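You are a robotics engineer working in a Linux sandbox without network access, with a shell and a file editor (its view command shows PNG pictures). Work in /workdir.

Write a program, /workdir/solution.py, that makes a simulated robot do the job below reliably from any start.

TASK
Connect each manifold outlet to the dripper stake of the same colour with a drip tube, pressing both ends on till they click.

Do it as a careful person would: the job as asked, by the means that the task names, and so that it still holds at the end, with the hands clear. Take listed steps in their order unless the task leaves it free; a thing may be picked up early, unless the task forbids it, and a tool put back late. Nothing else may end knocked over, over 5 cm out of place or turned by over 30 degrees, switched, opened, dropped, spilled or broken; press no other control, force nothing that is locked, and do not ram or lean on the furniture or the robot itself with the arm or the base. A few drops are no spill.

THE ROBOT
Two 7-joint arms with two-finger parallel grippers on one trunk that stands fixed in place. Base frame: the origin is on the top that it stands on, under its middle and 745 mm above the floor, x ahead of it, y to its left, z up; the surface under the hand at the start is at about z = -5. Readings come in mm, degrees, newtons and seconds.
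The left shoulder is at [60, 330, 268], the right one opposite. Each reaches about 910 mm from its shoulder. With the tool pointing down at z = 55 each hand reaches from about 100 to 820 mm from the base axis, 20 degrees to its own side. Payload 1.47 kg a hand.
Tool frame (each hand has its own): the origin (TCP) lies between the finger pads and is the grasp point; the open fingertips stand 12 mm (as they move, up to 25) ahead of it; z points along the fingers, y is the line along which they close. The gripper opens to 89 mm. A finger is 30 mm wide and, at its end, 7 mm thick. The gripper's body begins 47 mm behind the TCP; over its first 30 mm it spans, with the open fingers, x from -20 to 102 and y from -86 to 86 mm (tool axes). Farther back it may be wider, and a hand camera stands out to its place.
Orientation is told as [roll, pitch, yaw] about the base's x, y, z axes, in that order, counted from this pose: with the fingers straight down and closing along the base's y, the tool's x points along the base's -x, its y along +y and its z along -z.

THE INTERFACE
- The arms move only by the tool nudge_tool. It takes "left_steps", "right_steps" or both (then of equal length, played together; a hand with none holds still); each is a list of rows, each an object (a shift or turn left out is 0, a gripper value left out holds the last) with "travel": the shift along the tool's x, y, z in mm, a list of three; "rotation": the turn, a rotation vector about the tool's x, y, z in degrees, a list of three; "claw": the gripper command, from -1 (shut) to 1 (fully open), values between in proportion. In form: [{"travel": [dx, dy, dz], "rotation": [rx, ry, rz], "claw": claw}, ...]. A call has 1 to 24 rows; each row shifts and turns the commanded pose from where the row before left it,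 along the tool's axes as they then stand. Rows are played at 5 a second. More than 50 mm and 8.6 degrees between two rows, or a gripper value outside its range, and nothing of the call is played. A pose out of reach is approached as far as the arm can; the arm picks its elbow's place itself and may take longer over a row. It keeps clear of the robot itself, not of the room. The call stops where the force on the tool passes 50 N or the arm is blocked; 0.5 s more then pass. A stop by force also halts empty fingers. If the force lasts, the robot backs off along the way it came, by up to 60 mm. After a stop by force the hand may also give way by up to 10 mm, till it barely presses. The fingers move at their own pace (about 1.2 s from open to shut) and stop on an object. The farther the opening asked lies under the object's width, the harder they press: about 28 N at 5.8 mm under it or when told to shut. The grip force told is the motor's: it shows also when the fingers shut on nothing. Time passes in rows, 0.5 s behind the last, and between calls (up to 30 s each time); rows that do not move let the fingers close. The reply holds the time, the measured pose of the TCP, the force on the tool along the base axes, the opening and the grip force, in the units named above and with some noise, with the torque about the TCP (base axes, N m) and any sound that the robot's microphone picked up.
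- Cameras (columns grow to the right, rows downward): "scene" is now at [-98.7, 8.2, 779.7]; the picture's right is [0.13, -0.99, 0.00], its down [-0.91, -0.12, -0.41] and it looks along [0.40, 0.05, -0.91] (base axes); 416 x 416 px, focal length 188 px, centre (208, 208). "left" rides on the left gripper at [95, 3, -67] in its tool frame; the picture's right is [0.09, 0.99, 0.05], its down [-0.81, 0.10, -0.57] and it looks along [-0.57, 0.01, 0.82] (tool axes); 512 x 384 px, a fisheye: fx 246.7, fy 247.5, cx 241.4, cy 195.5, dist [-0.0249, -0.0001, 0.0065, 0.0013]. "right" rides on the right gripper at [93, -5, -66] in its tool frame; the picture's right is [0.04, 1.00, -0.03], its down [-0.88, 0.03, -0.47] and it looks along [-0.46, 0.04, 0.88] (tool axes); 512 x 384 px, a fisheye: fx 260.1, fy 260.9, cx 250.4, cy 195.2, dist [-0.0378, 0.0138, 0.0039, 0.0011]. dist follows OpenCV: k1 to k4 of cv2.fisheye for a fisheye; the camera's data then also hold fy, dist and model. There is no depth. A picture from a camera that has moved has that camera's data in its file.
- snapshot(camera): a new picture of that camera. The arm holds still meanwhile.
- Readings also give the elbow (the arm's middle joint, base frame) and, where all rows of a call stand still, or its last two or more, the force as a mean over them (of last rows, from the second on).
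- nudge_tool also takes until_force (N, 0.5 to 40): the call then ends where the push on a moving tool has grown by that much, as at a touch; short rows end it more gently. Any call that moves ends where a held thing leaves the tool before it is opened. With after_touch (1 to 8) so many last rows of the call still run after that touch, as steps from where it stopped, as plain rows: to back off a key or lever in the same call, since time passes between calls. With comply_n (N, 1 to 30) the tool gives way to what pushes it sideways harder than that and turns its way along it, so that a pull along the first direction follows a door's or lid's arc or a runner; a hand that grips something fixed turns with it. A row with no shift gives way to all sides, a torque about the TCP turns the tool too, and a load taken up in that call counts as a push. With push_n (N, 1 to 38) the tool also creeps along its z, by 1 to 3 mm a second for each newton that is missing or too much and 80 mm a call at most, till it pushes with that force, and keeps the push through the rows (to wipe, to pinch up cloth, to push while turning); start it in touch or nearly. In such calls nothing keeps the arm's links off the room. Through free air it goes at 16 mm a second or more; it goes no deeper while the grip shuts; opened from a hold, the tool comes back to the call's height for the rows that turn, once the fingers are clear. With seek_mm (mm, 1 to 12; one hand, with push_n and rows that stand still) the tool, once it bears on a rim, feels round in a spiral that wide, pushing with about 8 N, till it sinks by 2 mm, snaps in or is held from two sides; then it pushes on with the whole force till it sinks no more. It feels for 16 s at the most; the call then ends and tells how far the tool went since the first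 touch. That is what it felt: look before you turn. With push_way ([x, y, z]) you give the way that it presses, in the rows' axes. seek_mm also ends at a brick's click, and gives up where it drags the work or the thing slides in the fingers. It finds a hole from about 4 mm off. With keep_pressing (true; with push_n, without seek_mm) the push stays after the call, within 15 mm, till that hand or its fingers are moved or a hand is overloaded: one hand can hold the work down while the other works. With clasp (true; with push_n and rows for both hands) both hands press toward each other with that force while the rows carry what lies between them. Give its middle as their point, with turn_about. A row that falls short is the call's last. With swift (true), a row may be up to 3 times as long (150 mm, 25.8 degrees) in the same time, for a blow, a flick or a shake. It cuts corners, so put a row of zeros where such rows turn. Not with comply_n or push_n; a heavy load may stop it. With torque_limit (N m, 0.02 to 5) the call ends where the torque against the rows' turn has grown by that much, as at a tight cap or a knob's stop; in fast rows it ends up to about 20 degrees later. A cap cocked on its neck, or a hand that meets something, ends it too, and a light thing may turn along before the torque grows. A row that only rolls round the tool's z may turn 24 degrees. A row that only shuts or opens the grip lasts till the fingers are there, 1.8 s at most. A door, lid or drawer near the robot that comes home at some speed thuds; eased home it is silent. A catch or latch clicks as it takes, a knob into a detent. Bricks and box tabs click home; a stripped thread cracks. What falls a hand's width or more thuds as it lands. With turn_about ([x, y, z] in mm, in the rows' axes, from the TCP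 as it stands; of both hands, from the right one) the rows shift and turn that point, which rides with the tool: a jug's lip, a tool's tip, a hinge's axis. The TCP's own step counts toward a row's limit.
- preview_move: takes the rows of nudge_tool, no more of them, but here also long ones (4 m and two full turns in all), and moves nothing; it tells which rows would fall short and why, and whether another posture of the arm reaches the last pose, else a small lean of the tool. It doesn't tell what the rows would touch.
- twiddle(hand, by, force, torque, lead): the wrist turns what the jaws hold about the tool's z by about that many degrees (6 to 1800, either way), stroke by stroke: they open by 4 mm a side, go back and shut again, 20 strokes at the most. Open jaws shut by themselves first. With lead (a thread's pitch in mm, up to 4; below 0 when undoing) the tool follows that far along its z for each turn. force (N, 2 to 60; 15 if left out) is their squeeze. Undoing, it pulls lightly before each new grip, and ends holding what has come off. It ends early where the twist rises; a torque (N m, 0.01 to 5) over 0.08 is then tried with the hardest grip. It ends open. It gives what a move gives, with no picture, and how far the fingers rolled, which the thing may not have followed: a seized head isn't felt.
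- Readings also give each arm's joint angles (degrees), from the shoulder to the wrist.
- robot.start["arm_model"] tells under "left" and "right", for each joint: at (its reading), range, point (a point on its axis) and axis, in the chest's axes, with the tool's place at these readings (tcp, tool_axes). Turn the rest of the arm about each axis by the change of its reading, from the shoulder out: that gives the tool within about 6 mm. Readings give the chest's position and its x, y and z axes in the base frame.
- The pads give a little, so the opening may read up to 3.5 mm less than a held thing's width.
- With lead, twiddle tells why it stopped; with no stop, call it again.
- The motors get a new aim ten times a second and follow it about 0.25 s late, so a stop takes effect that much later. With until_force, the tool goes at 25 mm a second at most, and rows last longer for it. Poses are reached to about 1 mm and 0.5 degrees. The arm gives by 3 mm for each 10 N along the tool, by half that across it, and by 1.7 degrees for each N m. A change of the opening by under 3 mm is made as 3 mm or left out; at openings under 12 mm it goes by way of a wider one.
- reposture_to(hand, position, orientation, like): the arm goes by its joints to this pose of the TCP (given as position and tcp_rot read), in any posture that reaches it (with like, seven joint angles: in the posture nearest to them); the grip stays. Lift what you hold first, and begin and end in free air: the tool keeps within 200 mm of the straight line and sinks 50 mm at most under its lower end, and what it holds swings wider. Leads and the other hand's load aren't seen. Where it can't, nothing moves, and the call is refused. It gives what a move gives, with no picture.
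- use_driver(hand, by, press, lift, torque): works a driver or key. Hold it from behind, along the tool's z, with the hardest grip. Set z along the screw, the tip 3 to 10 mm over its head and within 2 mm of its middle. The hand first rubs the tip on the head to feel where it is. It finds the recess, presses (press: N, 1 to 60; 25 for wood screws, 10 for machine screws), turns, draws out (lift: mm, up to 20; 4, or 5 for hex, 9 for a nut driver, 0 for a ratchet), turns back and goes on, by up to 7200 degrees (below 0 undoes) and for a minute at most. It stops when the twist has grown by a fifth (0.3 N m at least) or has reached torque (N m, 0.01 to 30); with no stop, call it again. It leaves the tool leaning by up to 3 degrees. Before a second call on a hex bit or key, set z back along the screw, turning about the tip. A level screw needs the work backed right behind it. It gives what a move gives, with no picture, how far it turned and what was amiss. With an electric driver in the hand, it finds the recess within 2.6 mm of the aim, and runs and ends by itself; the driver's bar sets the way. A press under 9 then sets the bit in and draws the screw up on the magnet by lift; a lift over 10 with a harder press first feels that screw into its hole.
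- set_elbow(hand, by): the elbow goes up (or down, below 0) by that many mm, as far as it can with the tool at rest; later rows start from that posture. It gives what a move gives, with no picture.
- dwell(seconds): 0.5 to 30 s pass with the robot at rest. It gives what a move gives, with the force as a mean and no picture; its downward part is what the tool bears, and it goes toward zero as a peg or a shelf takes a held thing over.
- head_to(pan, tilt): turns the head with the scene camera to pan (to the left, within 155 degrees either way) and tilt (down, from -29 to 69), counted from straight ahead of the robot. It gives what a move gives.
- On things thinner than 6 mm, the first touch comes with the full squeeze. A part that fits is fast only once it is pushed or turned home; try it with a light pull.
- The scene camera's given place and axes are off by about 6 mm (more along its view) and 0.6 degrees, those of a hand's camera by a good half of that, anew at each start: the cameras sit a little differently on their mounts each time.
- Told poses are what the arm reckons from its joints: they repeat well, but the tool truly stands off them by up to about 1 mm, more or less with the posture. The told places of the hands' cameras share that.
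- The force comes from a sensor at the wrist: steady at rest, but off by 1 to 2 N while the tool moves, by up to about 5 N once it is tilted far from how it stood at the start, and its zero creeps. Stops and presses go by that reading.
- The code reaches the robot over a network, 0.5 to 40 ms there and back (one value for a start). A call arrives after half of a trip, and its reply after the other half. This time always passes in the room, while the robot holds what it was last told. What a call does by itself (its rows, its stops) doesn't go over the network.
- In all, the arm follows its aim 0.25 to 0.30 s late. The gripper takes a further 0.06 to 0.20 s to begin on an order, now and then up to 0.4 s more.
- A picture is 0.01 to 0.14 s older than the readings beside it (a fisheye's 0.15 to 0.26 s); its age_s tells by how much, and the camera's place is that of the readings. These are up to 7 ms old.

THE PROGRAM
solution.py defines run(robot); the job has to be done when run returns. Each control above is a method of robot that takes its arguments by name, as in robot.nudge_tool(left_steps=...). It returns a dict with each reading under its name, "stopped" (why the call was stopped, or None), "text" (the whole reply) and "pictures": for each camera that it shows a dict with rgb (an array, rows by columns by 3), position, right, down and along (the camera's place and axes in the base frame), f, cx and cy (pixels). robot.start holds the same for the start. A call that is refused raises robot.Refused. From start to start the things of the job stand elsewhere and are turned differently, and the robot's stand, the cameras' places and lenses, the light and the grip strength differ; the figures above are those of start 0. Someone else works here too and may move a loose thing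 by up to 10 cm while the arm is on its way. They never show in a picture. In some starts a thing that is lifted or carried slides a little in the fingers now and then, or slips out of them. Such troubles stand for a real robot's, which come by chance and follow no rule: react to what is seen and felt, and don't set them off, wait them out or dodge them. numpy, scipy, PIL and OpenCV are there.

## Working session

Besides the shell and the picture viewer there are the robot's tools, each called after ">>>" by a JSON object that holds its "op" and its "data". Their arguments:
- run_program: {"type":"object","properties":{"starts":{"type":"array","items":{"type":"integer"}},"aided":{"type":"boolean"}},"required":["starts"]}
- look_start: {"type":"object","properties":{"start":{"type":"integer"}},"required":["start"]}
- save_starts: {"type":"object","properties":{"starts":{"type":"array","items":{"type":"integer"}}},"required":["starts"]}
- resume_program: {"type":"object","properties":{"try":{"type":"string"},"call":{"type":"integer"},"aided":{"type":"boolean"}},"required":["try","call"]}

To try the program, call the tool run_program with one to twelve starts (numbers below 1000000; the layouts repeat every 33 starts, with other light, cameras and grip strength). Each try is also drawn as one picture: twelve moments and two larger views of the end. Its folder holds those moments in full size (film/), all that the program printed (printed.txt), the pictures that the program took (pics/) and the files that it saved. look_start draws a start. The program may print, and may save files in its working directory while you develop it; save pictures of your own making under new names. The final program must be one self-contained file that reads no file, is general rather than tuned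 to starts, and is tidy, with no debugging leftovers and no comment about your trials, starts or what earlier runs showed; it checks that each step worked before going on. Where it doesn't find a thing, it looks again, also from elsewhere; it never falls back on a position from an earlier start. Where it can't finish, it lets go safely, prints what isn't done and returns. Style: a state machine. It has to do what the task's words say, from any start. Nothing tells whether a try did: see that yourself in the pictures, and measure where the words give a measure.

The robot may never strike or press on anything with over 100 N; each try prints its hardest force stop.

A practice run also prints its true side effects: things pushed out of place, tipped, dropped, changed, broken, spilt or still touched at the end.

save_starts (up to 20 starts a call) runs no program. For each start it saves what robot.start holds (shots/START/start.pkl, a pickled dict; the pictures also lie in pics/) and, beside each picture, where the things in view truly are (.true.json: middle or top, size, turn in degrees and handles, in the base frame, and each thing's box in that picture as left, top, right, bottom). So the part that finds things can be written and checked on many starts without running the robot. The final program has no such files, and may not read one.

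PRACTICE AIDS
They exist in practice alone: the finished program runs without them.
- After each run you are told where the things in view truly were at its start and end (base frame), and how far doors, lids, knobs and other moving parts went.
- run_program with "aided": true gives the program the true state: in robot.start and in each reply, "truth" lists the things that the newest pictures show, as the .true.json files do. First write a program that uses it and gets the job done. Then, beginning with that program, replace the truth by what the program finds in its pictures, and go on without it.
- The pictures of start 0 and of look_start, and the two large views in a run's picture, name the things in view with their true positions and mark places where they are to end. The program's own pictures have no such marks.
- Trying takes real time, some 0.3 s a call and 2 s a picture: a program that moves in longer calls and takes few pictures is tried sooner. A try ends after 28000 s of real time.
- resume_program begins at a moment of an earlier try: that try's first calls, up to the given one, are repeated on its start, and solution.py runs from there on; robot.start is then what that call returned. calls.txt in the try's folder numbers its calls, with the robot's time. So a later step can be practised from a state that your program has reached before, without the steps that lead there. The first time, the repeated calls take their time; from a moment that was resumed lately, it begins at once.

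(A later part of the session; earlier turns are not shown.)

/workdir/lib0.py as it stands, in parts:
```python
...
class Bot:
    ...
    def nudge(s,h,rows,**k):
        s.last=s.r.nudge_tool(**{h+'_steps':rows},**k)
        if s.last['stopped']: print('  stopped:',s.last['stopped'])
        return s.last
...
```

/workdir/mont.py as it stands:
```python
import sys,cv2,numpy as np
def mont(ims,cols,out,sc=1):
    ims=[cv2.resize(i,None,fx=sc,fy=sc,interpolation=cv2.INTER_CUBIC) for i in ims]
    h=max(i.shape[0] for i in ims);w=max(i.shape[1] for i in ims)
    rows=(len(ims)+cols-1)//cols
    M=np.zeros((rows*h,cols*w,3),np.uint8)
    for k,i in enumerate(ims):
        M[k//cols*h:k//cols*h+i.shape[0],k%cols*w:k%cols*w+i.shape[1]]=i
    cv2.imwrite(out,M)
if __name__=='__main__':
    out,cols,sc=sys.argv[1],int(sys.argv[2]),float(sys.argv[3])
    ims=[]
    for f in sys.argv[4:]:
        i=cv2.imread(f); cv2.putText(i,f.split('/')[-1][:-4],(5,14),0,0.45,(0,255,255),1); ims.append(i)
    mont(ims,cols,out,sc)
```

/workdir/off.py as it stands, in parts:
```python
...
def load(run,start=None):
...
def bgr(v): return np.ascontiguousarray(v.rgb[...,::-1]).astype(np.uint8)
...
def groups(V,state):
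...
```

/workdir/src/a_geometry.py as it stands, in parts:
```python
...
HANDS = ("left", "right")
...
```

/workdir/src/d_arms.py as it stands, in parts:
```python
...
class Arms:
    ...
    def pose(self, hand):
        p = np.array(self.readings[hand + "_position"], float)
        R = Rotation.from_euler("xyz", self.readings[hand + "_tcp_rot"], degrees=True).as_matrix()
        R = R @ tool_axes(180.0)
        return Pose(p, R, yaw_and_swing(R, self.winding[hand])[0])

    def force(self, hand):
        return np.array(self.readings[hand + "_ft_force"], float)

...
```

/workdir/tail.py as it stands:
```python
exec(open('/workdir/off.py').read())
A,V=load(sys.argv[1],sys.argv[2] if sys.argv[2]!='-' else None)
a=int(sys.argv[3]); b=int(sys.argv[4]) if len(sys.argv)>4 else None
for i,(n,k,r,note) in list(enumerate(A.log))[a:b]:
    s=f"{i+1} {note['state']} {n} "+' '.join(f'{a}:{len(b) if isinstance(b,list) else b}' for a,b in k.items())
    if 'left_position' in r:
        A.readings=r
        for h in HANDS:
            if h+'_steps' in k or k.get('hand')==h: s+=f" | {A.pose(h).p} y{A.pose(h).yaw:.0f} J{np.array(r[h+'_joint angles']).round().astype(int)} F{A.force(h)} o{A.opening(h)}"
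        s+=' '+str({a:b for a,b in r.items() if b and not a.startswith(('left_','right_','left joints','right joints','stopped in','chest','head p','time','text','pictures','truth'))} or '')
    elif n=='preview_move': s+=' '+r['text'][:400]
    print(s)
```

```bash
cd /workdir && cat src/b_vision.py src/c_connectors.py
```

```text
# ---------------------------------------------------------------- pictures

class View:
    """A hand camera's picture. `mounting` is how that camera sits off its told place."""

    def __init__(self, picture, mounting, tool, opening):
        self.rgb = cv2.GaussianBlur(np.asarray(picture["rgb"], np.float32), (0, 0), 0.6)
        self.told_p = np.array(picture["position"], float)
        self.told_R = np.column_stack([picture["right"], picture["down"], picture["along"]])
        self.focal = np.array([picture["f"], picture["fy"]])
        self.centre = np.array([picture["cx"], picture["cy"]])
        self.lens = np.r_[picture["dist"][::-1], 1.0]
        self.mounting, self.tool, self.opening = mounting, tool, opening
        self.remount()

    def remount(self):
        self.p = self.told_p + self.told_R @ self.mounting[:3]
        self.R = self.told_R @ turn(self.mounting[3:])

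    def project(self, points):
        q = (points - self.p) @ self.R
        off_axis = np.arctan2(norm(q[..., :2]), q[..., 2])
        bent = off_axis * np.polyval(self.lens, np.minimum(off_axis, 1.3) ** 2)
        return unit(q[..., :2]) * bent[..., None] * self.focal + self.centre

    def rays(self, pixels):
        m = (pixels - self.centre) / self.focal
        off_axis = bent = norm(m)[..., None]
        for _ in range(8):
            off_axis = bent / np.polyval(self.lens, off_axis ** 2)
        return np.concatenate([unit(m) * np.sin(off_axis), np.cos(off_axis)], axis=-1) @ self.R.T

    def pixels_per_mm(self, point):
        return self.focal[0] / norm(point - self.p)

    def shows(self, points):
        """Whether the points lie in the picture and not behind the camera's own gripper."""
        pixels = self.project(points)
        size = np.array(self.rgb.shape[1::-1])
        shown = np.all((pixels > 2) & (pixels < size - 3), axis=-1)
        shown &= norm(pixels - self.centre) < 0.5 * size[0]
        eye, q = (self.p - self.tool.p) @ self.tool.R, (points - self.tool.p) @ self.tool.R
        for x in (17.0, 0.0, -17.0):
            share = (eye[0] - x) / np.maximum(eye[0] - q[..., 0], 1e-6)
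            cut = eye + share[..., None] * (q - eye)
            out, z = np.abs(cut[..., 1]) - self.opening / 2, cut[..., 2]
            finger = (z < FINGERTIP + 3) & (out > -3) & (out < 18)
            linkage = (z < -10) & (out > -8) & (out < 60)
            shown &= ~((share < 1) & (finger | linkage | (z < -48)))
        return shown

    def at(self, image, points):
        return sample(image, self.project(points))


def sample(image, pixels):
    """Bilinear values of an image at an array of (column, row) places."""
    flat = np.asarray(pixels, np.float32).reshape(-1, 2)
    padded = np.vstack([flat, np.zeros((1024 - len(flat) % 1024, 2), np.float32)])
    values = cv2.remap(image, padded.reshape(-1, 1024, 2), None, cv2.INTER_LINEAR)
    return values.reshape(len(padded), -1)[:len(flat)].reshape(np.shape(pixels)[:-1] + image.shape[2:])


def ramp(value, low, high):
    return np.clip((value - low) / (high - low), 0.0, 1.0)


def chroma(rgb):
    return (rgb + 4.0) / (rgb + 4.0).sum(axis=-1, keepdims=True)


def level_grid(centre, half, pitch, z):
    ticks = np.arange(-half, half + 0.1, pitch)
    x, y = np.meshgrid(centre[0] + ticks, centre[1] + ticks)
    return np.stack([x, y, np.full_like(x, z)], axis=-1)


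Outline = namedtuple("Outline", "radial axial pixels normals")


def cylinder_outline(view, centre, axis, radius, half):
    """Points on a cylinder's outline, as offsets from its middle and as pixels with normals."""
    to_eye = view.p - centre
    facing = to_eye - (to_eye @ axis) * axis
    grazing = np.arccos(min(1.0, radius / max(norm(facing), 1e-6)))
    around = np.radians(np.arange(-172.5, 180.0, 15.0))
    spots = []
    for end in (-1, 1):
        face_shown = end * (to_eye @ axis) > half
        spots += [(phi, end) for phi in around if (abs(phi) > grazing) == face_shown]
    if 2 * half * norm(facing) / norm(to_eye) * view.pixels_per_mm(centre) > 4:
        spots += list(product((-grazing, grazing), np.linspace(-0.8, 0.8, round(half * 0.7))))
    phi, axial = np.array(spots).T
    radial = np.outer(np.cos(phi), unit(facing)) + np.outer(np.sin(phi), np.cross(axis, unit(facing)))
    points = centre + radius * radial + half * np.outer(axial, axis)
    tangents = np.where(np.abs(axial)[:, None] == 1, np.cross(axis, radial), axis)
    pixels = view.project(points)
    normals = unit((view.project(points + 0.1 * tangents) - pixels)[:, ::-1] * [1, -1])
    normals *= np.sign(np.sum(normals * (pixels - view.project(centre)), axis=1))[:, None]
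    return Outline(radial, axial, pixels, normals)


def snap_to_edges(view, outline, reach, likeness):
    """Shifts outline points along their normals to where the object's colour ends."""
    offsets = np.arange(-reach - 2.5, reach + 2.6, 0.5)
    colours = sample(view.rgb, outline.pixels[:, None] + offsets[:, None] * outline.normals[:, None])
    like = likeness(colours)
    step = norm(colours[:, 6:-2] - colours[:, 2:-6])
    score = np.sqrt(step) * like[:, :-8] * (1.0 - 0.8 * like[:, 8:])
    best = 1 + np.argmax((score * np.exp(-0.3 * (offsets[4:-4] / reach) ** 2))[:, 1:-1], axis=1)
    each = np.arange(len(best))
    for _ in range(3):
        uphill = np.argmax([step[each, best + i] for i in (-1, 0, 1)], axis=0) - 1
        best = np.clip(best + uphill, 1, step.shape[1] - 2)
    before, peak, after = (step[each, best + i] for i in (-1, 0, 1))
    shift = offsets[4:-4][best] + 0.25 * (after - before) / np.maximum(2 * peak - before - after, 1e-3)
    good = (peak >= np.maximum(before, after)) & (peak > 7) & (score[each, best] > 0.7)
    pixels = outline.pixels + shift[:, None] * outline.normals
    return Outline(outline.radial[good], outline.axial[good], pixels[good], outline.normals[good])


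def edge_errors(view, edges, centre, axis, radius, half):
    points = centre + radius * edges.radial + half * np.outer(edges.axial, axis)
    return np.sum((view.project(points) - edges.pixels) * edges.normals, axis=1)


# ---------------------------------------------------------------- outlets and stakes

PAIRS = 5
COLLAR_RADIUS, COLLAR_HALF = 12.0, 6.0
OUTLET_HEIGHT, STAKE_HEIGHT = 56.0, 97.0        # collar tops over the bench, roughly
BARB = 12.0                                     # stands on each collar


def disc_rows(view, height, pitches):
    """Rows of evenly spaced, plainly coloured discs at a height, as (score, places), best first."""
    grid = level_grid(view.tool.p, 400.0, 2.0, height)
    lab = cv2.cvtColor(view.at(view.rgb, grid) / 255.0, cv2.COLOR_RGB2Lab) * np.float32([0.8, 1, 1])

    def ring(radius):
        steps = np.round(toward(np.arange(0.0, 360.0, 30.0))[:, :2] * radius / 2.0).astype(int)
        return np.array([np.roll(lab, step, axis=(0, 1)) for step in steps])

    inner = ring(8.0)
    colour = np.median(inner, axis=0)
    disc = ramp(norm(inner - colour), 30, 12).mean(0) * ramp(norm(ring(18.0) - colour), 12, 28).mean(0) ** 2
    disc = cv2.GaussianBlur(disc * ramp(norm(colour), 35, 50) * view.shows(grid), (0, 0), 0.8)
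    nearby = ndimage.maximum_filter(disc, 5)
    peaks = np.argwhere((disc == ndimage.maximum_filter(disc, 9)) & (disc > 0.15))
    rows = []
    for first, last in combinations(sorted(peaks, key=lambda peak: -peak[0]), 2):
        if pitches[0] < 2.0 * norm(last - first) / (PAIRS - 1) < pitches[1]:
            cells = tuple(np.round(np.linspace(first, last, PAIRS)).astype(int).T)
            rows.append((np.sqrt(nearby[cells]).mean(), grid[cells]))
    return sorted(rows, key=lambda row: -row[0])[:8]


def find_ports(view):
    """Rough tops of the outlets, then of the stakes, each row from left to right; or None."""
    found, best = None, 0.55
    for (score_a, outlets), (score_b, stakes) in product(disc_rows(view, OUTLET_HEIGHT - 8, (41, 59)),
                                                         disc_rows(view, STAKE_HEIGHT - 8, (62, 88))):
        parallel = angle_between(outlets[0] - outlets[-1], stakes[0] - stakes[-1]) < 15
        apart = norm((stakes - outlets).mean(axis=0)[:2])
        if parallel and 90 < apart < 160 and score_a * score_b > best ** 2:
            found, best = np.vstack([outlets, stakes]), np.sqrt(score_a * score_b)
    return found


def collar_colour(view, top):
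    return np.median(view.at(view.rgb, top + 8.0 * toward(np.arange(0.0, 360.0, 15.0))), axis=0)


def collar_edges(view, top, colour, radius, half, reach):
    def likeness(rgb):
        return ramp(norm(chroma(rgb) - chroma(colour)), 0.2, 0.08) * ramp(norm(rgb) / norm(colour), 0.3, 0.5)

    return snap_to_edges(view, cylinder_outline(view, top - half * UP, UP, radius, half), reach, likeness)


def adjust_ports(views, tops, colours):
    """Fits the collars and the cameras' mountings to all views; returns tops and scatter (px)."""
    sizes = np.array([[COLLAR_RADIUS, COLLAR_HALF]] * 2)
    start = np.r_[np.zeros(12), sizes.ravel(), tops.ravel()]
    spread = np.r_[np.tile([3.0] * 3 + [0.4] * 3, 2), [1.0] * 4, [30.0] * tops.size]

    def unpack(x):
        for hand, mounting in zip(HANDS, x[:12].reshape(2, 6)):
            for view in views[hand]:
                view.mounting[:] = mounting
                view.remount()
        return x[16:].reshape(-1, 3), np.repeat(x[12:16].reshape(2, 2), PAIRS, axis=0)

    def errors(x, sightings):
        places, size = unpack(x)
        parts = [(x - start) / spread]
        for view, port, edges in sightings:
            radius, half = size[port, :1], size[port, 1:]
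            parts.append(edge_errors(view, edges, places[port] - half * UP, UP, radius, half))
        return np.concatenate(parts)

    x = start
    for reach in (9.0, 6.0, 4.0, 2.5, 2.0):
        places, size = unpack(x)
        sightings = []
        for hand in HANDS:
            for view in views[hand]:
                shown = np.flatnonzero(view.shows(places))
                seen = [collar_edges(view, places[i], colours[hand][i], *size[i], reach) for i in shown]
                if seen:
                    port = np.repeat(shown, [len(edges.axial) for edges in seen])
                    sightings.append((view, port, Outline(*map(np.concatenate, zip(*seen)))))
        fit = least_squares(errors, x, args=(sightings,), loss="soft_l1", f_scale=reach / 5, max_nfev=12)
        x = fit.x
    return unpack(x)[0], float(np.median(np.abs(fit.fun[len(x):])))


def pair_by_colour(colours):
    """For each stake the outlet of its colour, and the worst mismatch among the pairs."""
    shades = [chroma(np.array(seen)) for seen in colours.values()]
    cost = np.mean([norm(shade[PAIRS:, None] - shade[None, :PAIRS]) for shade in shades], axis=0)
    stakes, outlets = linear_sum_assignment(cost)
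    return outlets, cost[stakes, outlets].max()


class Bench:
    """The fixed things. u runs leftward along the stakes, v from them towards the plants."""

    # Middle and half size in u and v, and height: planter, flowers, stakes, the manifold's
    # board and pipe, the room that fitted tubes take, the plants in the corners, the fence.
    BOXES = np.array([(0, 42, 212, 70, 62), (0, 65, 185, 38, 125), (0, 0, 162, 13, 135),
                      (0, -117, 170, 30, 14), (0, -117, 148, 20, 50), (0, -60, 115, 70, 130),
                      (527, 301, 90, 90, 295), (-531, 301, 90, 90, 235), (0, 440, 700, 50, 300)])

    def __init__(self, tops):
        self.outlets, self.stakes = tops[:PAIRS], tops[PAIRS:]
        self.z = self.outlets[:, 2].mean() - OUTLET_HEIGHT
        self.origin = at_height(self.stakes.mean(axis=0), self.z)
        self.yaw = heading(self.stakes[0] - self.stakes[-1]) - 90.0
        self.u, self.v = toward(self.yaw + 90.0), toward(self.yaw)
        self.axes = np.array([self.u, self.v, UP])

    def point(self, u, v, height):
        return self.origin + np.array([u, v, height]) @ self.axes

    def local(self, points):
        return (points - self.origin) @ self.axes.T

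    def clearance(self, points):
        """Distance of the points from the things on the bench and from the robot's feet."""
        q = self.local(points)[..., None, :]
        beside = np.abs(q[..., :2] - self.BOXES[:, :2]) - self.BOXES[:, 2:4]
        out = np.concatenate([beside, q[..., 2:] - self.BOXES[:, 4:]], axis=-1)
        boxes = norm(np.maximum(out, 0.0)) + np.minimum(out.max(axis=-1), 0.0)
        feet = norm(points[..., None, :2] - FEET[:, :2]) - FEET[:, 2]
        return np.minimum(boxes.min(axis=-1), feet.min(axis=-1))

    def in_sight(self, view, points):
        """Whether points on the bench top are in the picture with nothing fixed before them."""
        slant = (view.p - points) / (view.p[2] - points[..., 2:])
        free = np.all(np.abs(self.local(points)[..., :2]) < (630, 390), axis=-1) & view.shows(points)
        for rise in (0.0, 45.0, 105.0):
            free &= self.clearance(points + rise * slant) > -6.0
        return free


# ---------------------------------------------------------------- connectors

BODY_RADIUS, BODY_HALF = 8.2, 14.5              # the grey part; a black boot joins it to the tube

# mouth is the direction from the grey part's centre to its open end.
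Connector = namedtuple("Connector", "centre mouth score", defaults=[1.0])


class Palette:
    """Tells connectors and tubes from wood, by how the bare bench looks in the same picture."""

    def __init__(self, view, bench):
        places = level_grid(bench.origin, 500.0, 20.0, bench.z)
        places = places[bench.in_sight(view, places)]
        self.wood = np.median(view.at(view.rgb, places) if len(places) else view.rgb.reshape(-1, 3), axis=0)

    def brightness(self, rgb):
        return rgb.sum(axis=-1) / self.wood.sum()

    def grey(self, rgb):
        bluer = np.log((rgb + 6.0) / (self.wood + 6.0)) @ np.float32([-0.6, -0.4, 1.0])
        return ramp(bluer, 0.04, 0.10) * ramp(bluer, 0.75, 0.55) * ramp(self.brightness(rgb), 0.3, 0.42)

    def black(self, rgb):
        return ramp(self.brightness(rgb), 0.7, 0.48)


def lying_connectors(view, bench, centre, half):
    """Connectors that lie on the bench within a square: grey oblongs with a black tail."""
    palette = Palette(view, bench)
    grid = level_grid(centre, half, 2.0, bench.z + BODY_RADIUS + 2.0)
    rgb, shown = view.at(view.rgb, grid), view.shows(grid)
    black = np.float32(palette.black(rgb) * shown)
    grey = np.float32(palette.grey(rgb) * shown) * (1 - black)
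    tail = ndimage.maximum_filter(black, 3)
    steep = norm(view.p - grid) < 1.5 * (view.p[2] - bench.z)
    cells = np.argwhere((cv2.blur(grey, (5, 5)) > 0.5) & steep)
    cells = cells[bench.in_sight(view, grid[tuple(cells.T)])]
    mouths = toward(np.arange(0.0, 360.0, 10.0))

    def share(image, along, across):
        a, b = np.array(list(product(along, across))).T
        offsets = a[:, None] * mouths[:, None, :2] + b[:, None] * np.cross(UP, mouths)[:, None, :2]
        return sample(image, cells[:, None, None, ::-1] + offsets / 2.0).mean(axis=-1)

    def flanks(image, along, across):
        left, right = share(image, along, [across]), share(image, along, [-across])
        return 0.7 * np.minimum(left, right) + 0.3 * np.maximum(left, right)

    score = share(grey, (-12, -6, 0, 6, 12), (-5.5, 0, 5.5)) ** 2 * (1 - flanks(grey, (-10, 0, 10), 14))
    score *= (1 - 0.7 * share(grey, (21,), (-4, 4))) * share(tail, (-19, -24, -29, -34), (0,))
    score *= 1 - flanks(black + grey, (-24, -32, -40), 11)
    places, best, found = grid[tuple(cells.T)], score.max(axis=1), []
    for i in np.argsort(-best)[:np.sum(best > 0.55)]:
        if all(norm(places[i] - other.centre) > 14.0 for other in found):
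            near = norm(places - places[i]) < 7.0
            weight = np.maximum(score[near] - 0.8 * best[i], 0.0)
            place = np.average(places[near], axis=0, weights=weight.sum(axis=1))
            found.append(Connector(place, unit(weight.sum(axis=0) @ mouths), float(best[i])))
    return found


def colour_gap(a, b):
    """How unlike two colours are; a change of hue counts for more than one of shade."""
    ratio = np.log((a + 10.0) / (b + 10.0))
    shade = ratio.mean(axis=-1, keepdims=True)
    return np.hypot(shade[..., 0], 3.0 * norm(ratio - shade))


def connector_match(view, centres, mouths, slack):
    """How well a picture shows a connector in each of these poses, to within `slack`; 0 to 1."""
    to_eye = view.p - centres
    aside = unit(np.cross(mouths, to_eye))
    front = np.cross(aside, mouths) * -np.sign(np.sum(to_eye * mouths, axis=-1, keepdims=True))

    def colours(along, across, radius=0.0):
        spots = [[centres + a * mouths + b * aside + np.sqrt(max(radius ** 2 - b ** 2, 0.0)) * front
                  for b in across] for a in along]
        return view.at(view.rgb, np.array(spots))

    def edge(inside, outside):
        gap = colour_gap(inside, outside)
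        return (gap ** 2 / (gap ** 2 + 0.22 ** 2)).mean(axis=(0, 1))

    along, sides = (-10.0, -3.5, 3.5, 10.0), np.array([-1.0, 1.0])
    body = colours(along, sides * (BODY_RADIUS - slack), BODY_RADIUS)
    flanks = edge(body, colours(along, sides * (BODY_RADIUS + slack)))
    plain = ramp(colour_gap(body[1:], body[:-1]).mean(axis=(0, 1)), 0.45, 0.08)
    lip = colours((BODY_HALF - slack - 6.0, BODY_HALF - slack, BODY_HALF + slack), (-4.0, 4.0), BODY_RADIUS)
    end = edge(lip[1:2], lip[2:]) * (1.0 - edge(lip[:1], lip[1:2]))
    tail = colours((-19.0, -25.0, -31.0), (-7.5, 0.0, 7.5)).sum(axis=-1)
    black = ramp(tail[:, 1] / (tail[:, ::2].min(axis=1) + 1.0), 1.0, 0.55).mean(axis=0)
    return flanks ** 2 * plain * (0.25 + 0.75 * end) * (0.25 + 0.75 * black)


def connector_edges(view, centre, mouth):
    aside = unit(np.cross(centre - view.p, mouth))
    own = view.at(view.rgb, np.array([centre + a * mouth + b * aside for a, b in product((0, 9), (-5, 0, 5))]))

    def likeness(rgb):
        return 0.3 + 0.7 * ramp(colour_gap(rgb[..., None, :], own).min(axis=-1), 0.5, 0.15)

    outline = cylinder_outline(view, centre, mouth, BODY_RADIUS, BODY_HALF)
    return snap_to_edges(view, outline, round(2.0 * view.pixels_per_mm(centre) + 0.3), likeness)


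def polish_connector(views, centre, mouth):
    """Lays a nearly right pose on the edges in the views."""
    def errors(x, sightings):
        R = turn(x[3:6])
        parts = [edge_errors(view, edges._replace(radial=edges.radial @ R.T), centre + x[:3], R @ mouth,
                             BODY_RADIUS + x[6], BODY_HALF + x[7]) for view, edges in zip(views, sightings)]
        return np.concatenate([x / ([4.0] * 3 + [10.0] * 3 + [0.4, 0.7])] + parts)

    for _ in range(3):
        sightings = [connector_edges(view, centre, mouth) for view in views]
        x = least_squares(errors, np.zeros(8), args=(sightings,), loss="cauchy", f_scale=0.7).x
        centre, mouth = centre + x[:3], turn(x[3:6]) @ mouth
    return centre, mouth


def fit_connector(views, guess, spread):
    """Closes in on the pose that matches all views; its score is that of the worst view."""
    draws = np.random.default_rng(0).normal(size=(700, 6))
    mean, scatter = np.r_[guess.centre, 20.0 * guess.mouth], spread * np.eye(6)
    for slack in np.linspace(3.0, 2.0, 6):
        poses = mean + np.vstack([draws, -draws]) @ scatter.T
        match = np.prod([connector_match(view, poses[:, :3], unit(poses[:, 3:]), slack) for view in views], axis=0)
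        best = poses[np.argsort(-match)[:60]]
        mean, scatter = best.mean(axis=0), np.linalg.cholesky(2.0 * np.cov(best.T) + 0.1 * np.eye(6))
    centre, mouth = polish_connector(views, mean[:3], unit(mean[3:]))
    return Connector(centre, mouth, min(float(connector_match(view, centre, mouth, 2.5)) for view in views))


def hanging_connector(views, near):
    """The best match for a connector that hangs mouth down close to a place."""
    ticks = np.arange(-84.0, 85.0, 3.5)
    places = near + np.stack(np.meshgrid(ticks, ticks, ticks[7:-7]), axis=-1).reshape(-1, 3)
    blob = np.ones(len(places))
    for view in views:
        aside = unit(np.cross(UP, view.p - near))
        ring = toward(np.arange(-120.0, 121.0, 60.0))[:, :2] @ [unit(np.cross(aside, view.p - near)), aside]
        middle = view.at(view.rgb, places)
        inside = colour_gap(view.at(view.rgb, places + 4.0 * ring[:, None]), middle)
        outside = colour_gap(view.at(view.rgb, places + 21.0 * ring[:, None]), middle)
        blob *= ramp(outside - 1.5 * inside.mean(axis=0), -0.1, 0.3).mean(axis=0) * view.shows(places)
    places = places[np.argsort(-blob)[:1200]]
    mouths = unit([(x, y, -1.0) for x, y in product(np.linspace(-0.6, 0.6, 5), repeat=2)])
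    places, mouths = np.repeat(places, len(mouths), axis=0), np.tile(mouths, (len(places), 1))
    best = np.argmax(np.prod([connector_match(view, places, mouths, 3.5) for view in views], axis=0))
    return fit_connector(views, Connector(places[best], mouths[best]), 3.0)
```

```bash
cd /workdir && python3 tail.py 22 - 0 | grep -v -e dwell -e snapshot -e preview | grep -v -e ' seat ' -e ' press ' | sed -e 's/nudge_tool //; s/F\[[^]]*\]//g; s/_steps//g' | cut -c1-230 | tail -62; cat lib0.py
```

```text
30 measure_ports right:8 | [329.   56.4 281.8] y-2 J[ 34  -1  21 110   1  72  56]  o88.8 
34 measure_ports right:14 | [280.7 -59.2 191.4] y-77 J[ 29 -31   6 158  49  50  80]  o88.8 
38 measure_ports right:10 | [343.8  50.2 207.2] y-2 J[35 18  9 98 18 86 41]  o88.8 
42 measure_ports right:18 | [284.6  41.9 171.9] y87 J[ 59 -15  -2 151  41  22 -66]  o88.8 
46 measure_ports right:16 | [244.6  53.1 193.1] y158 J[ 63  -2  16 128 -32  64 -63]  o88.8 
49 measure_ports right:2 | [244.9  52.8 282.1] y158 J[ 62  -8  16 119 -28  76 -71]  o88.8 
50 measure_ports reposture_to hand:right position:3 orientation:3 like:7 | [ 389.8 -301.7  311.7] y0 J[ 19 -38 -10 139  -8  69  13]  o88.8 
78 grasp left:14 | [354.4 327.7 107.7] y76 J[-40 -30  43 160  28  47  55]  o45.6 
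81 grasp left:3 | [355.  326.   38.4] y73 J[-46 -13  52 164  23  26  58]  o37.6 
82 grasp left:10 until_force:4.0 | [356.9 325.7  19.3] y73 J[-51  -6  56 164  14  20  64]  o37.6 {'stopped': "stopped in row 9 (left hand): the force on the tool changed by as much as was asked; the commanded pose now lies on the 
83 grasp left:1 | [355.9 325.8  21.4] y73 J[-50  -7  55 164  16  21  63]  o37.6 
84 grasp left:1 | [355.9 325.8  21.4] y73 J[-50  -7  55 164  16  21  63]  o16.8 
85 carry left:24 | [509.5  62.6 366. ] y-3 J[-7 13 44 82 -9 89 34]  o16.8 
86 take right:18 | [641.2 -28.3 263.1] y-93 J[17 25 -2 89 51 61 84]  o88.8 
89 take right:3 | [521.7 -22.3 263.4] y-92 J[ 20   4   0 117  54  53  81]  o88.8 
92 take right:8 | [602.8  52.9 171.3] y-102 J[17 36  3 90 67 62 82]  o64.0 
95 take right:4 | [596.8  85.6 150.1] y-102 J[21 39  3 89 71 59 81]  o64.0 
96 take right:1 | [597.7  86.4 149.2] y-102 J[21 40  3 89 72 59 80]  o64.0 
99 take right:1 | [597.2  86.4 148.7] y-102 J[21 40  3 89 72 59 80]  o16.8 
102 let_hang left:1 | [509.6  63.1 365.8] y-3 J[-7 13 44 82 -9 88 34]  o60.1 
103 let_hang left:23 | [365.2  69.  343.7] y178 J[  -3  -19   36  113   12   83 -152]  o60.1 
104 let_hang right:6 | [580.8  52.6 302.8] y-88 J[ 30  13  -1 103  52  43  84]  o16.8 
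105 take left:6 | [436.9   6.7 307.5] y177 J[ -16  -34   59  137   -3   28 -133]  o88.8 
108 take left:3 | [442.1 126.9 308. ] y178 J[  -2  -41   35  153    0   22 -148]  o88.8 
111 take left:7 | [477.4  68.9 220.6] y177 J[ -41  -46   80  155   -5  -12 -122]  o64.0 
114 take left:4 | [513.3  66.7 199.6] y178 J[ -56  -45   90  150   -6  -18 -120]  o64.0 
115 take left:1 | [512.9  67.9 198.3] y178 J[ -56  -45   91  150   -6  -18 -120]  o64.0 
116 take left:1 | [514.4  67.  198.4] y178 J[ -56  -44   91  150   -7  -17 -120]  o64.0 
119 take left:1 | [514.3  67.  198.4] y178 J[ -56  -44   91  150   -7  -18 -120]  o16.8 
126 bring left:17 right:17 | [220.1 104.4 128.8] y-173 J[ 39 -43  52 172 -20  40 -75]  o16.8 | [341.4  41.7 173.9] y-111 J[ 45  -9  12 146 100  10  73]  o16.8 
127 bring left:3 right:3 | [220.7 103.1 106. ] y-173 J[ 37 -37  53 172 -29  36 -65]  o16.8 | [341.6  41.2 147.5] y-111 J[ 44  -4  12 145 112  11  58]  o16.8 
151 release left:1 right:1 | [221.5 103.5  85.6] y-172 J[ 34 -29  52 171 -40  34 -55]  o32.0 | [341.3  40.9 127.1] y-111 J[ 41  -2  12 144 128  16  41]  o32.0 
152 release left:4 right:4 | [188.6 101.  124.5] y-172 J[ 51 -37  46 169 -26  48 -63]  o32.0 | [328.3   6.5 160.7] y-111 J[ 43 -14  10 153 113  15  57]  o32.0 
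153 release left:4 right:4 | [188.5 101.1 282.2] y-172 J[ 59 -53  30 155 -22  72 -87]  o32.0 | [328.3   6.1 282.8] y-111 J[ 38 -34  12 154  62  24 111]  o32.0 
154 release reposture_to hand:left position:3 orientation:3 like:7 | [390.1 400.2 313.5] y0 J[-26 -37   9 137   9  70 -20]  o32.0 
155 release reposture_to hand:right position:3 orientation:3 like:7 | [ 389.9 -299.8  313.3] y0 J[ 20 -38 -11 138  -9  70  14]  o32.0 
161 grasp right:10 | [ 338.  -262.5  107.2] y43 J[ 31 -26 -19 162 -12  44 -20]  o46.0 
164 grasp right:3 | [ 336.6 -266.3   39.3] y42 J[ 32 -12 -22 166 -10  25 -21]  o38.0 
165 grasp right:10 until_force:4.0 | [ 336.8 -266.5   19.3] y42 J[ 34  -6 -23 167  -8  19 -23]  o38.0 {'stopped': "stopped in row 9 (right hand): the force on the tool changed by as much as was asked; the commanded pose now lies o
166 grasp right:1 | [ 336.8 -266.4   21.3] y42 J[ 33  -7 -22 167  -8  19 -23]  o38.0 
167 grasp right:1 | [ 336.8 -266.4   21.2] y42 J[ 33  -7 -22 167  -8  19 -23]  o16.8 
168 carry right:24 | [ 504.1 -120.1  355.2] y168 J[  64    4  -41   92    3   85 -145]  o16.8 
169 carry right:2 | [506.2 -56.6 367.6] y177 J[  68   13  -43   81    9   89 -152]  o16.8 
170 take left:17 | [523.5  27.6 262.4] y88 J[-18   8  39 114  48  55  81]  o88.8 
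173 take left:3 | [643.3  21.8 262.9] y87 J[-11  33  36  84  29  58  92]  o88.8 
176 take left:7 | [594.7 -57.6 182.6] y97 J[-6 44 37 86 38 56 97]  o63.6 
179 take left:4 | [585.2 -88.7 159.3] y97 J[-6 47 41 89 39 48 93]  o63.6 
182 take left:1 | [585.2 -88.4 159.3] y97 J[-6 47 41 89 39 48 93]  o16.8 
185 let_hang right:1 | [505.4 -56.4 366.9] y177 J[  68   13  -43   82    9   89 -152]  o59.5 
186 let_hang right:5 | [360.  -51.6 341.9] y178 J[  80  -16  -32  112   -9   82 -127]  o59.5 
187 let_hang left:6 | [576.4 -50.8 301.5] y83 J[-10  18  42 102  38  41  87]  o16.8 
188 take right:6 | [ 431.9 -113.1  308.6] y178 J[ 62 -33 -18 145 -60  48 -98]  o88.4 
191 take right:3 | [437.5   4.8 308.1] y177 J[ 68 -12 -13 128 -55  50 -91]  o88.4 
194 take right:6 | [472.2 -52.9 235.8] y176 J[ 58 -11 -13 142 -92  39 -59]  o63.6 
197 take right:4 | [508.4 -55.6 213.7] y176 J[ 55  -3 -16 137 -96  34 -55]  o63.6 
200 take right:1 | [508.2 -55.7 213.4] y176 J[ 55  -3 -16 137 -96  34 -55]  o16.8 
207 bring left:18 right:18 | [345.3 131.8 171.8] y106 J[ 39 -36 -17 168  59  28  79]  o16.8 | [223.1 157.4 131. ] y168 J[ 82  22   7 111 -51  69 -50]  o16.8 
208 bring left:3 right:3 | [345.  132.  148.2] y106 J[ 46 -32 -24 168  64  24  72]  o16.8 | [222.3 156.6 104.7] y168 J[ 82  25   7 112 -52  67 -47]  o16.8 
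232 release left:1 right:1 | [341.7 130.1 125.3] y105 J[ 51 -27 -28 168  75  23  60]  o32.0 | [223.4 149.2  83.6] y168 J[ 43  40  54 112 -75  85 -35]  o32.0 
233 release left:4 right:4 | [333.4 165.  160.5] y105 J[ 51 -51 -48 175  13  23 103]  o32.0 | [189.4 156.3 118.4] y168 J[ 45  38  57 110 -70  90 -36]  o32.0 
234 release left:4 right:4 | [332.9 165.  283.9] y105 J[ 44 -61 -31 163  12  46 119]  o32.0 | [188.7 156.8 283.1] y168 J[ 39  23  67 100 -60  99 -53]  o32.0 
235 release left:20 | [390.6 399.7 312.2] y0 J[ 61 -63 -44 134 -44  90  30]  o32.0 
import pickle, time
import numpy as np, cv2
from scipy.spatial.transform import Rotation as Rot
R0=np.diag([-1.,1,-1])
def unit(v):
    v=np.asarray(v,float); return v/np.linalg.norm(v)
def rpy2R(r): return Rot.from_euler('xyz',r,degrees=True).as_matrix()@R0
def R2rpy(R): return Rot.from_matrix(R@R0).as_euler('xyz',degrees=True)
def rot(ax,deg): return Rot.from_rotvec(unit(ax)*np.radians(deg)).as_matrix()
class Cam:
    def __init__(s,d):
        s.d=d; s.rgb=d.get('rgb'); s.p=np.array(d['position'],float)
        s.R=np.array([d['right'],d['down'],d['along']],float).T
        s.f=np.array([d['f'],d.get('fy',d['f'])]); s.c=np.array([d['cx'],d['cy']]); s.k=d.get('dist')
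    def proj(s,P):
        q=(np.asarray(P,float)-s.p)@s.R
        if s.k is None: return q[...,:2]/q[...,2:]*s.f+s.c
        r=np.maximum(np.hypot(q[...,0],q[...,1]),1e-9); t=np.arctan2(r,q[...,2]); k=s.k
        td=t*(1+k[0]*t**2+k[1]*t**4+k[2]*t**6+k[3]*t**8)
        return q[...,:2]*(td/r)[...,None]*s.f+s.c
    def ray(s,uv):
        m=(np.asarray(uv,float)-s.c)/s.f
        if s.k is None:
            q=np.concatenate([m,np.ones(m.shape[:-1]+(1,))],-1); q/=np.linalg.norm(q,axis=-1,keepdims=True)
        else:
            td=np.maximum(np.linalg.norm(m,axis=-1),1e-9); t=td.copy(); k=s.k
            for _ in range(12): t=td/(1+k[0]*t**2+k[1]*t**4+k[2]*t**6+k[3]*t**8)
            q=np.concatenate([m*(np.sin(t)/td)[...,None],np.cos(t)[...,None]],-1)
        return q@s.R.T
    def onz(s,uv,z):
        r=s.ray(uv); return s.p+r*((z-s.p[2])/r[...,2])[...,None]
class Bot:
    def __init__(s,robot):
        s.r=robot; s.last=robot.start; s.n=0; s.log=[]
    def pose(s,h): return np.array(s.last[h+'_position'],float), rpy2R(s.last[h+'_tcp_rot'])
    def rows(s,h,p,R,step=45,astep=8,claw=None,frm=None):
        p0,Ra=frm or s.pose(h); p=np.asarray(p,float)
        if R is None: R=Ra
        rv=Rot.from_matrix(Ra.T@R).as_rotvec()
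        n=int(max(1,np.ceil(np.linalg.norm(p-p0)/step),np.ceil(np.degrees(np.linalg.norm(rv))/astep)))
        out=[];Rc=Ra
        for i in range(n):
            row={'travel':(Rc.T@(p-p0)/n).tolist(),'rotation':np.degrees(rv/n).tolist()}
            if claw is not None: row['claw']=claw
            out.append(row); Rc=Rc@Rot.from_rotvec(rv/n).as_matrix()
        return out
    def nudge(s,h,rows,**k):
        s.last=s.r.nudge_tool(**{h+'_steps':rows},**k)
        if s.last['stopped']: print('  stopped:',s.last['stopped'])
        return s.last
    def move(s,h,p,R=None,step=45,astep=8,claw=None,**k):
        rows=s.rows(h,p,R,step,astep,claw)
        for i in range(0,len(rows),24):
            s.nudge(h,rows[i:i+24],**k)
            if s.last['stopped']: break
        e=np.linalg.norm(s.pose(h)[0]-p)
        if e>3: print('  move off by',round(e,1),h,np.round(p))
        return s.last
    def claw(s,h,c): return s.nudge(h,[{'claw':c}])
    def snap(s,c,tag=''):
        r=s.r.snapshot(camera=c); d=dict(r['pictures'][c])
        rec={k:v for k,v in r.items() if k!='pictures'}; rec['cam']=d; rec['which']=c; rec['tag']=tag
        rec['last']={k:v for k,v in s.last.items() if k!='pictures'}
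        pickle.dump(rec,open(f'snap{s.n:03d}.pkl','wb')); s.n+=1; s.truth=r.get('truth')
        return Cam(d)
    def show(s,h,tag=''):
        l=s.last; print(tag,'t',l['time'],'p',l[h+'_position'],'r',l[h+'_tcp_rot'],'F',l[h+'_ft_force'],'T',l[h+'_torque'],'op',l[h+'_opening'],'gf',l[h+'_gripper_force'],{k:v for k,v in l.items() if 'sound' in k or 'heard' in k})
class Arm:
    def __init__(s,start,h):
        m=start['arm_model'][h]; C=np.array(start['chest axes'],float).T; c=np.array(start['chest position'],float)
        s.q0=np.array(m['at']); s.lim=np.array(m['range']); s.pt=np.array(m['point'])@C.T+c
        s.ax=np.array([unit(a) for a in np.array(m['axis'])@C.T]); s.tcp=C@np.array(m['tcp'])+c; s.Rt=C@np.array(m['tool_axes']).T
    def fk(s,q):
        Rs=Rot.from_rotvec(s.ax*np.radians(q-s.q0)[:,None]).as_matrix()
        R=np.eye(3);t=np.zeros(3);P=[];A=[]
        for i in range(7):
            P.append(R@s.pt[i]+t);A.append(R@s.ax[i])
            t=t+R@(s.pt[i]-Rs[i]@s.pt[i]);R=R@Rs[i]
        return R@s.tcp+t,R@s.Rt,np.array(P),np.array(A)
    def ik(s,p,R,q,it=60):
        q=np.array(q,float)
        for _ in range(it):
            pc,Rc,P,A=s.fk(q); e=np.r_[(p-pc)/300,Rot.from_matrix(R@Rc.T).as_rotvec()]
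            if np.linalg.norm(e)<1e-3: return q
            J=np.vstack([np.cross(A,pc-P).T/300,A.T]); d=J.T@np.linalg.solve(J@J.T+1e-3*np.eye(6),e)
            d*=min(1,.4/np.abs(d).max()); q=np.clip(q+np.degrees(d),s.lim[:,0]+3,s.lim[:,1]-3)
        return None
def tri(obs):
    A=0;b=0
    for c,uv in obs:
        r=c.ray(uv);M=np.eye(3)-np.outer(r,r);A=A+M;b=b+M@c.p
    return np.linalg.solve(A,b)
def grasp_R(a,theta):
    a=unit(a); d=unit(np.array([0,0,-1.])+a*a[2]); t=np.radians(theta)
    z=a*np.cos(t)+d*np.sin(t); x=a*np.sin(t)-d*np.cos(t)
    return np.array([x,np.cross(z,x),z]).T
def hd(deg): return np.array([np.cos(np.radians(deg)),np.sin(np.radians(deg)),0])
def claw(mm): return float(np.clip(mm/44.5-1,-1,1))
def conns(t): return [(c['centre'],c['yaw'],c['tilt']) for c in t if c['name']=='tube connector']
def hold_R(a,d,theta):
    a=unit(a); d=unit(np.asarray(d,float)-a*(a@d)); t=np.radians(theta)
    z=a*np.cos(t)-d*np.sin(t); x=a*np.sin(t)+d*np.cos(t)
    return np.array([x,np.cross(z,x),z]).T
DOWN=np.array([0,0,-1.])
def air(t,lo=25): return [x for x in conns(t) if x[0][2]>lo]
GRIP=np.array([0,0,19.])
def tubes(t): return [x['corners'] for x in t if x['name']=='drip tube' and x['top_z']>50]
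```

```bash
cd /workdir && python3 - <<'E'
exec(open('off.py').read())
A,V=load(22)
for i,(n,k,r,note) in list(enumerate(A.log))[206:233]:
    if 'left_position' not in r or n=='dwell': continue
    A.readings=r
    hs=[h for h in HANDS if h+'_steps' in k]
    for h in hs:
        print(i+1,note['state'],h[0],[a for a in k if 'steps' not in a],r['time'],A.pose(h).p,np.array(r[h+'_tcp_rot']),'F',A.force(h),'T',np.array(r[h+'_torque']),np.array(r[h+'_joint angles']).round().astype(int), r.get('heard') or '')
print(A.log[221][2]['text'])
E
```

```text
207 bring l [] 244.3 [345.3 131.8 171.8] [  0.4 -45.2 -74.6] F [ 0.1 -0.2 -0.3] T [0. 0. 0.] [ 39 -36 -17 168  59  28  79] 
207 bring r [] 244.3 [223.1 157.4 131. ] [ -0.2 -44.9 -12.4] F [ 0.3  0.3 -0.5] T [-0.1 -0.  -0. ] [ 82  22   7 111 -51  69 -50] 
208 bring l [] 245.5 [345.  132.  148.2] [ -0.2 -44.7 -74.3] F [-0.1 -0.1 -0.1] T [ 0. -0.  0.] [ 46 -32 -24 168  64  24  72] 
208 bring r [] 245.5 [222.3 156.6 104.7] [ -0.2 -44.9 -12.4] F [0.4 0.6 0.1] T [-0.1  0.1 -0.1] [ 82  25   7 112 -52  67 -47] 
213 seat l [] 248.3 [345.4 131.3 144.1] [ -0.3 -45.2 -74.3] F [ 0.1 -0.1 -0.2] T [0. 0. 0.] [ 48 -31 -25 168  66  24  69] 
214 seat l ['until_force'] 250.2 [345.9 131.2 135.4] [ -0.3 -45.3 -74.3] F [ 0.  -0.4 -0.2] T [ 0. -0.  0.] [ 50 -29 -27 168  70  23  65] 
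215 seat l ['push_n', 'seek_mm', 'push_way'] 256.1 [346.  131.6 131.8] [ -0.7 -45.3 -74.2] F [-0.1  0.2  0.5] T [0.1 0.  0. ] [ 50 -28 -27 167  71  24  64] 
216 seat r [] 256.9 [223.5 156.1 100.9] [ -0.2 -44.9 -12.5] F [ 0.9  0.2 -0.3] T [-0.   0.1 -0.1] [ 82  25   7 112 -53  66 -47] 
217 seat r ['until_force'] 258.5 [222.2 156.4  94.6] [ -0.4 -44.7 -12.3] F [-2.2 -1.2 -0.1] T [-0.1  0.1 -0. ] [ 82  26   7 112 -53  66 -46] 
218 seat r ['push_n', 'seek_mm', 'push_way'] 276.5 [221.4 156.7  89.7] [ -0.7 -46.3 -11.8] F [  0.7 -10.3  10.3] T [-0.4 -0.1 -0.1] [ 44  41  54 109 -75  88 -36] 
219 press l [] 277.3 [346.  131.8 131.9] [ -0.7 -45.6 -74.4] F [-3.2 -0.8  8.3] T [-0.   0.1  0. ] [ 50 -28 -28 167  72  24  63] 
220 press l [] 278.0 [345.9 132.  131.7] [ -0.6 -45.9 -74.5] F [-3.9 -1.6 14. ] T [-0.1  0.1 -0. ] [ 50 -28 -28 167  72  24  62] 
221 press l [] 278.7 [345.6 131.8 131. ] [ -0.2 -46.1 -74.7] F [-2.6 -0.6 18.1] T [-0.1  0.1 -0. ] [ 50 -28 -28 167  73  24  61] 
222 press l [] 279.5 [345.6 132.  130. ] [  0.  -46.4 -74.9] F [-2.9 -0.8 24. ] T [-0.2  0.1 -0. ] [ 50 -27 -29 168  74  24  60] 
223 press l [] 280.2 [345.3 131.9 126.1] [  0.5 -46.6 -75. ] F [ 4.8 -6.2 15.5] T [-0.3 -0.2  0. ] [ 51 -27 -30 167  77  24  57] snap
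224 press l [] 280.9 [345.4 131.4 126.2] [  0.2 -45.5 -74.5] F [ 8.5  0.7 -2.8] T [-0.1 -0.3  0.1] [ 51 -27 -28 167  76  23  59] 
225 press r [] 281.7 [221.2 156.3  89.6] [  0.3 -46.4 -12.5] F [ 2.  -4.4 12.9] T [-0.2 -0.1 -0.1] [ 44  41  54 110 -75  87 -36] 
226 press r [] 282.4 [221.1 156.1  89.5] [  0.8 -46.6 -12.8] F [ 3.3 -3.7 17.7] T [-0.2 -0.2 -0.1] [ 44  41  54 110 -75  87 -35] 
227 press r [] 283.1 [221.  155.6  88.8] [  1.4 -46.7 -13.1] F [ 3.5 -1.4 21.5] T [-0.1 -0.2 -0.1] [ 44  41  54 110 -76  87 -35] 
228 press r [] 283.9 [221.  155.8  88.1] [  1.4 -46.8 -13.2] F [ 3.  -2.7 25.4] T [-0.2 -0.3 -0.1] [ 44  41  54 110 -76  87 -35] 
229 press r [] 284.6 [220.9 155.7  87.8] [  1.8 -47.  -13.5] F [ 4.2 -2.6 29.1] T [-0.2 -0.4 -0.1] [ 44  41  54 110 -76  87 -34] 
230 press r [] 285.3 [221.4 155.7  84.1] [  2.2 -46.7 -13.7] F [ 5.3  1.2 27.1] T [-0.1 -0.2 -0.1] [ 44  41  54 111 -76  86 -34] snap
231 press r [] 286.1 [221.9 155.3  84.6] [  1.7 -45.3 -12.7] F [-0.8 12.7 -3.6] T [0.3 0.  0.1] [ 43  40  54 112 -76  85 -35] 
232 release l [] 287.2 [341.7 130.1 125.3] [ -0.5 -45.3 -74.4] F [0.1 0.  0. ] T [0. 0. 0.] [ 51 -27 -28 168  75  23  60] 
232 release r [] 287.2 [223.4 149.2  83.6] [  0.4 -45.6 -12.2] F [ 0.4  0.6 -0.7] T [-0.1 -0.  -0.1] [ 43  40  54 112 -75  85 -35] 
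233 release l [] 290.4 [333.4 165.  160.5] [ -0.5 -45.3 -74.4] F [0.  0.  0.2] T [ 0. -0.  0.] [ 51 -51 -48 175  13  23 103] 
233 release r [] 290.4 [189.4 156.3 118.4] [  0.4 -45.6 -12.2] F [ 0.5  0.5 -0.1] T [-0.1  0.1 -0.1] [ 45  38  57 110 -70  90 -36] 
time: 279.5
left_position: [345.6, 132.0, 130.0]
left_tcp_rot: [0.0, -46.4, -74.9]
left_ft_force: [-2.9, -0.8, 24.0]
left_torque: [-0.21, 0.08, -0.04]
left_opening: 16.8
left_gripper_force: 27.6
left_joint angles: [50.5, -27.4, -28.8, 167.5, 74.3, 24.0, 59.6]
left_elbow: [19.9, 419.0, 549.0]
right_position: [221.4, 156.7, 89.7]
right_tcp_rot: [-0.7, -46.3, -11.8]
right_ft_force: [0.6, -10.1, 10.1]
right_torque: [-0.38, -0.09, -0.12]
right_opening: 16.8
right_gripper_force: 28.3
right_joint angles: [44.2, 41.2, 54.2, 109.1, -74.7, 88.0, -36.5]
right_elbow: [184.9, -149.0, 467.9]
left joints allow a turn about the tool's z of: [340.0, -20.0]
chest position: [-0.2, 0.1, 268.1]
chest axes: [[1.0, 0.0, 0.0004], [0.0, 1.0, 0.0002], [-0.0004, -0.0002, 1.0]]
head pan, tilt: [7.6, 66.0]
```

```bash
cd /workdir && python3 - <<'E'
exec(open('off.py').read())
A,V=load(22)
ims=[bgr(v) for g in groups(V,'bring') for v in g[2:]]
cv2.imwrite('v/a.png',np.vstack([np.hstack(ims[:2]),np.hstack(ims[2:])]))
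E
```

```text
(no output)
```

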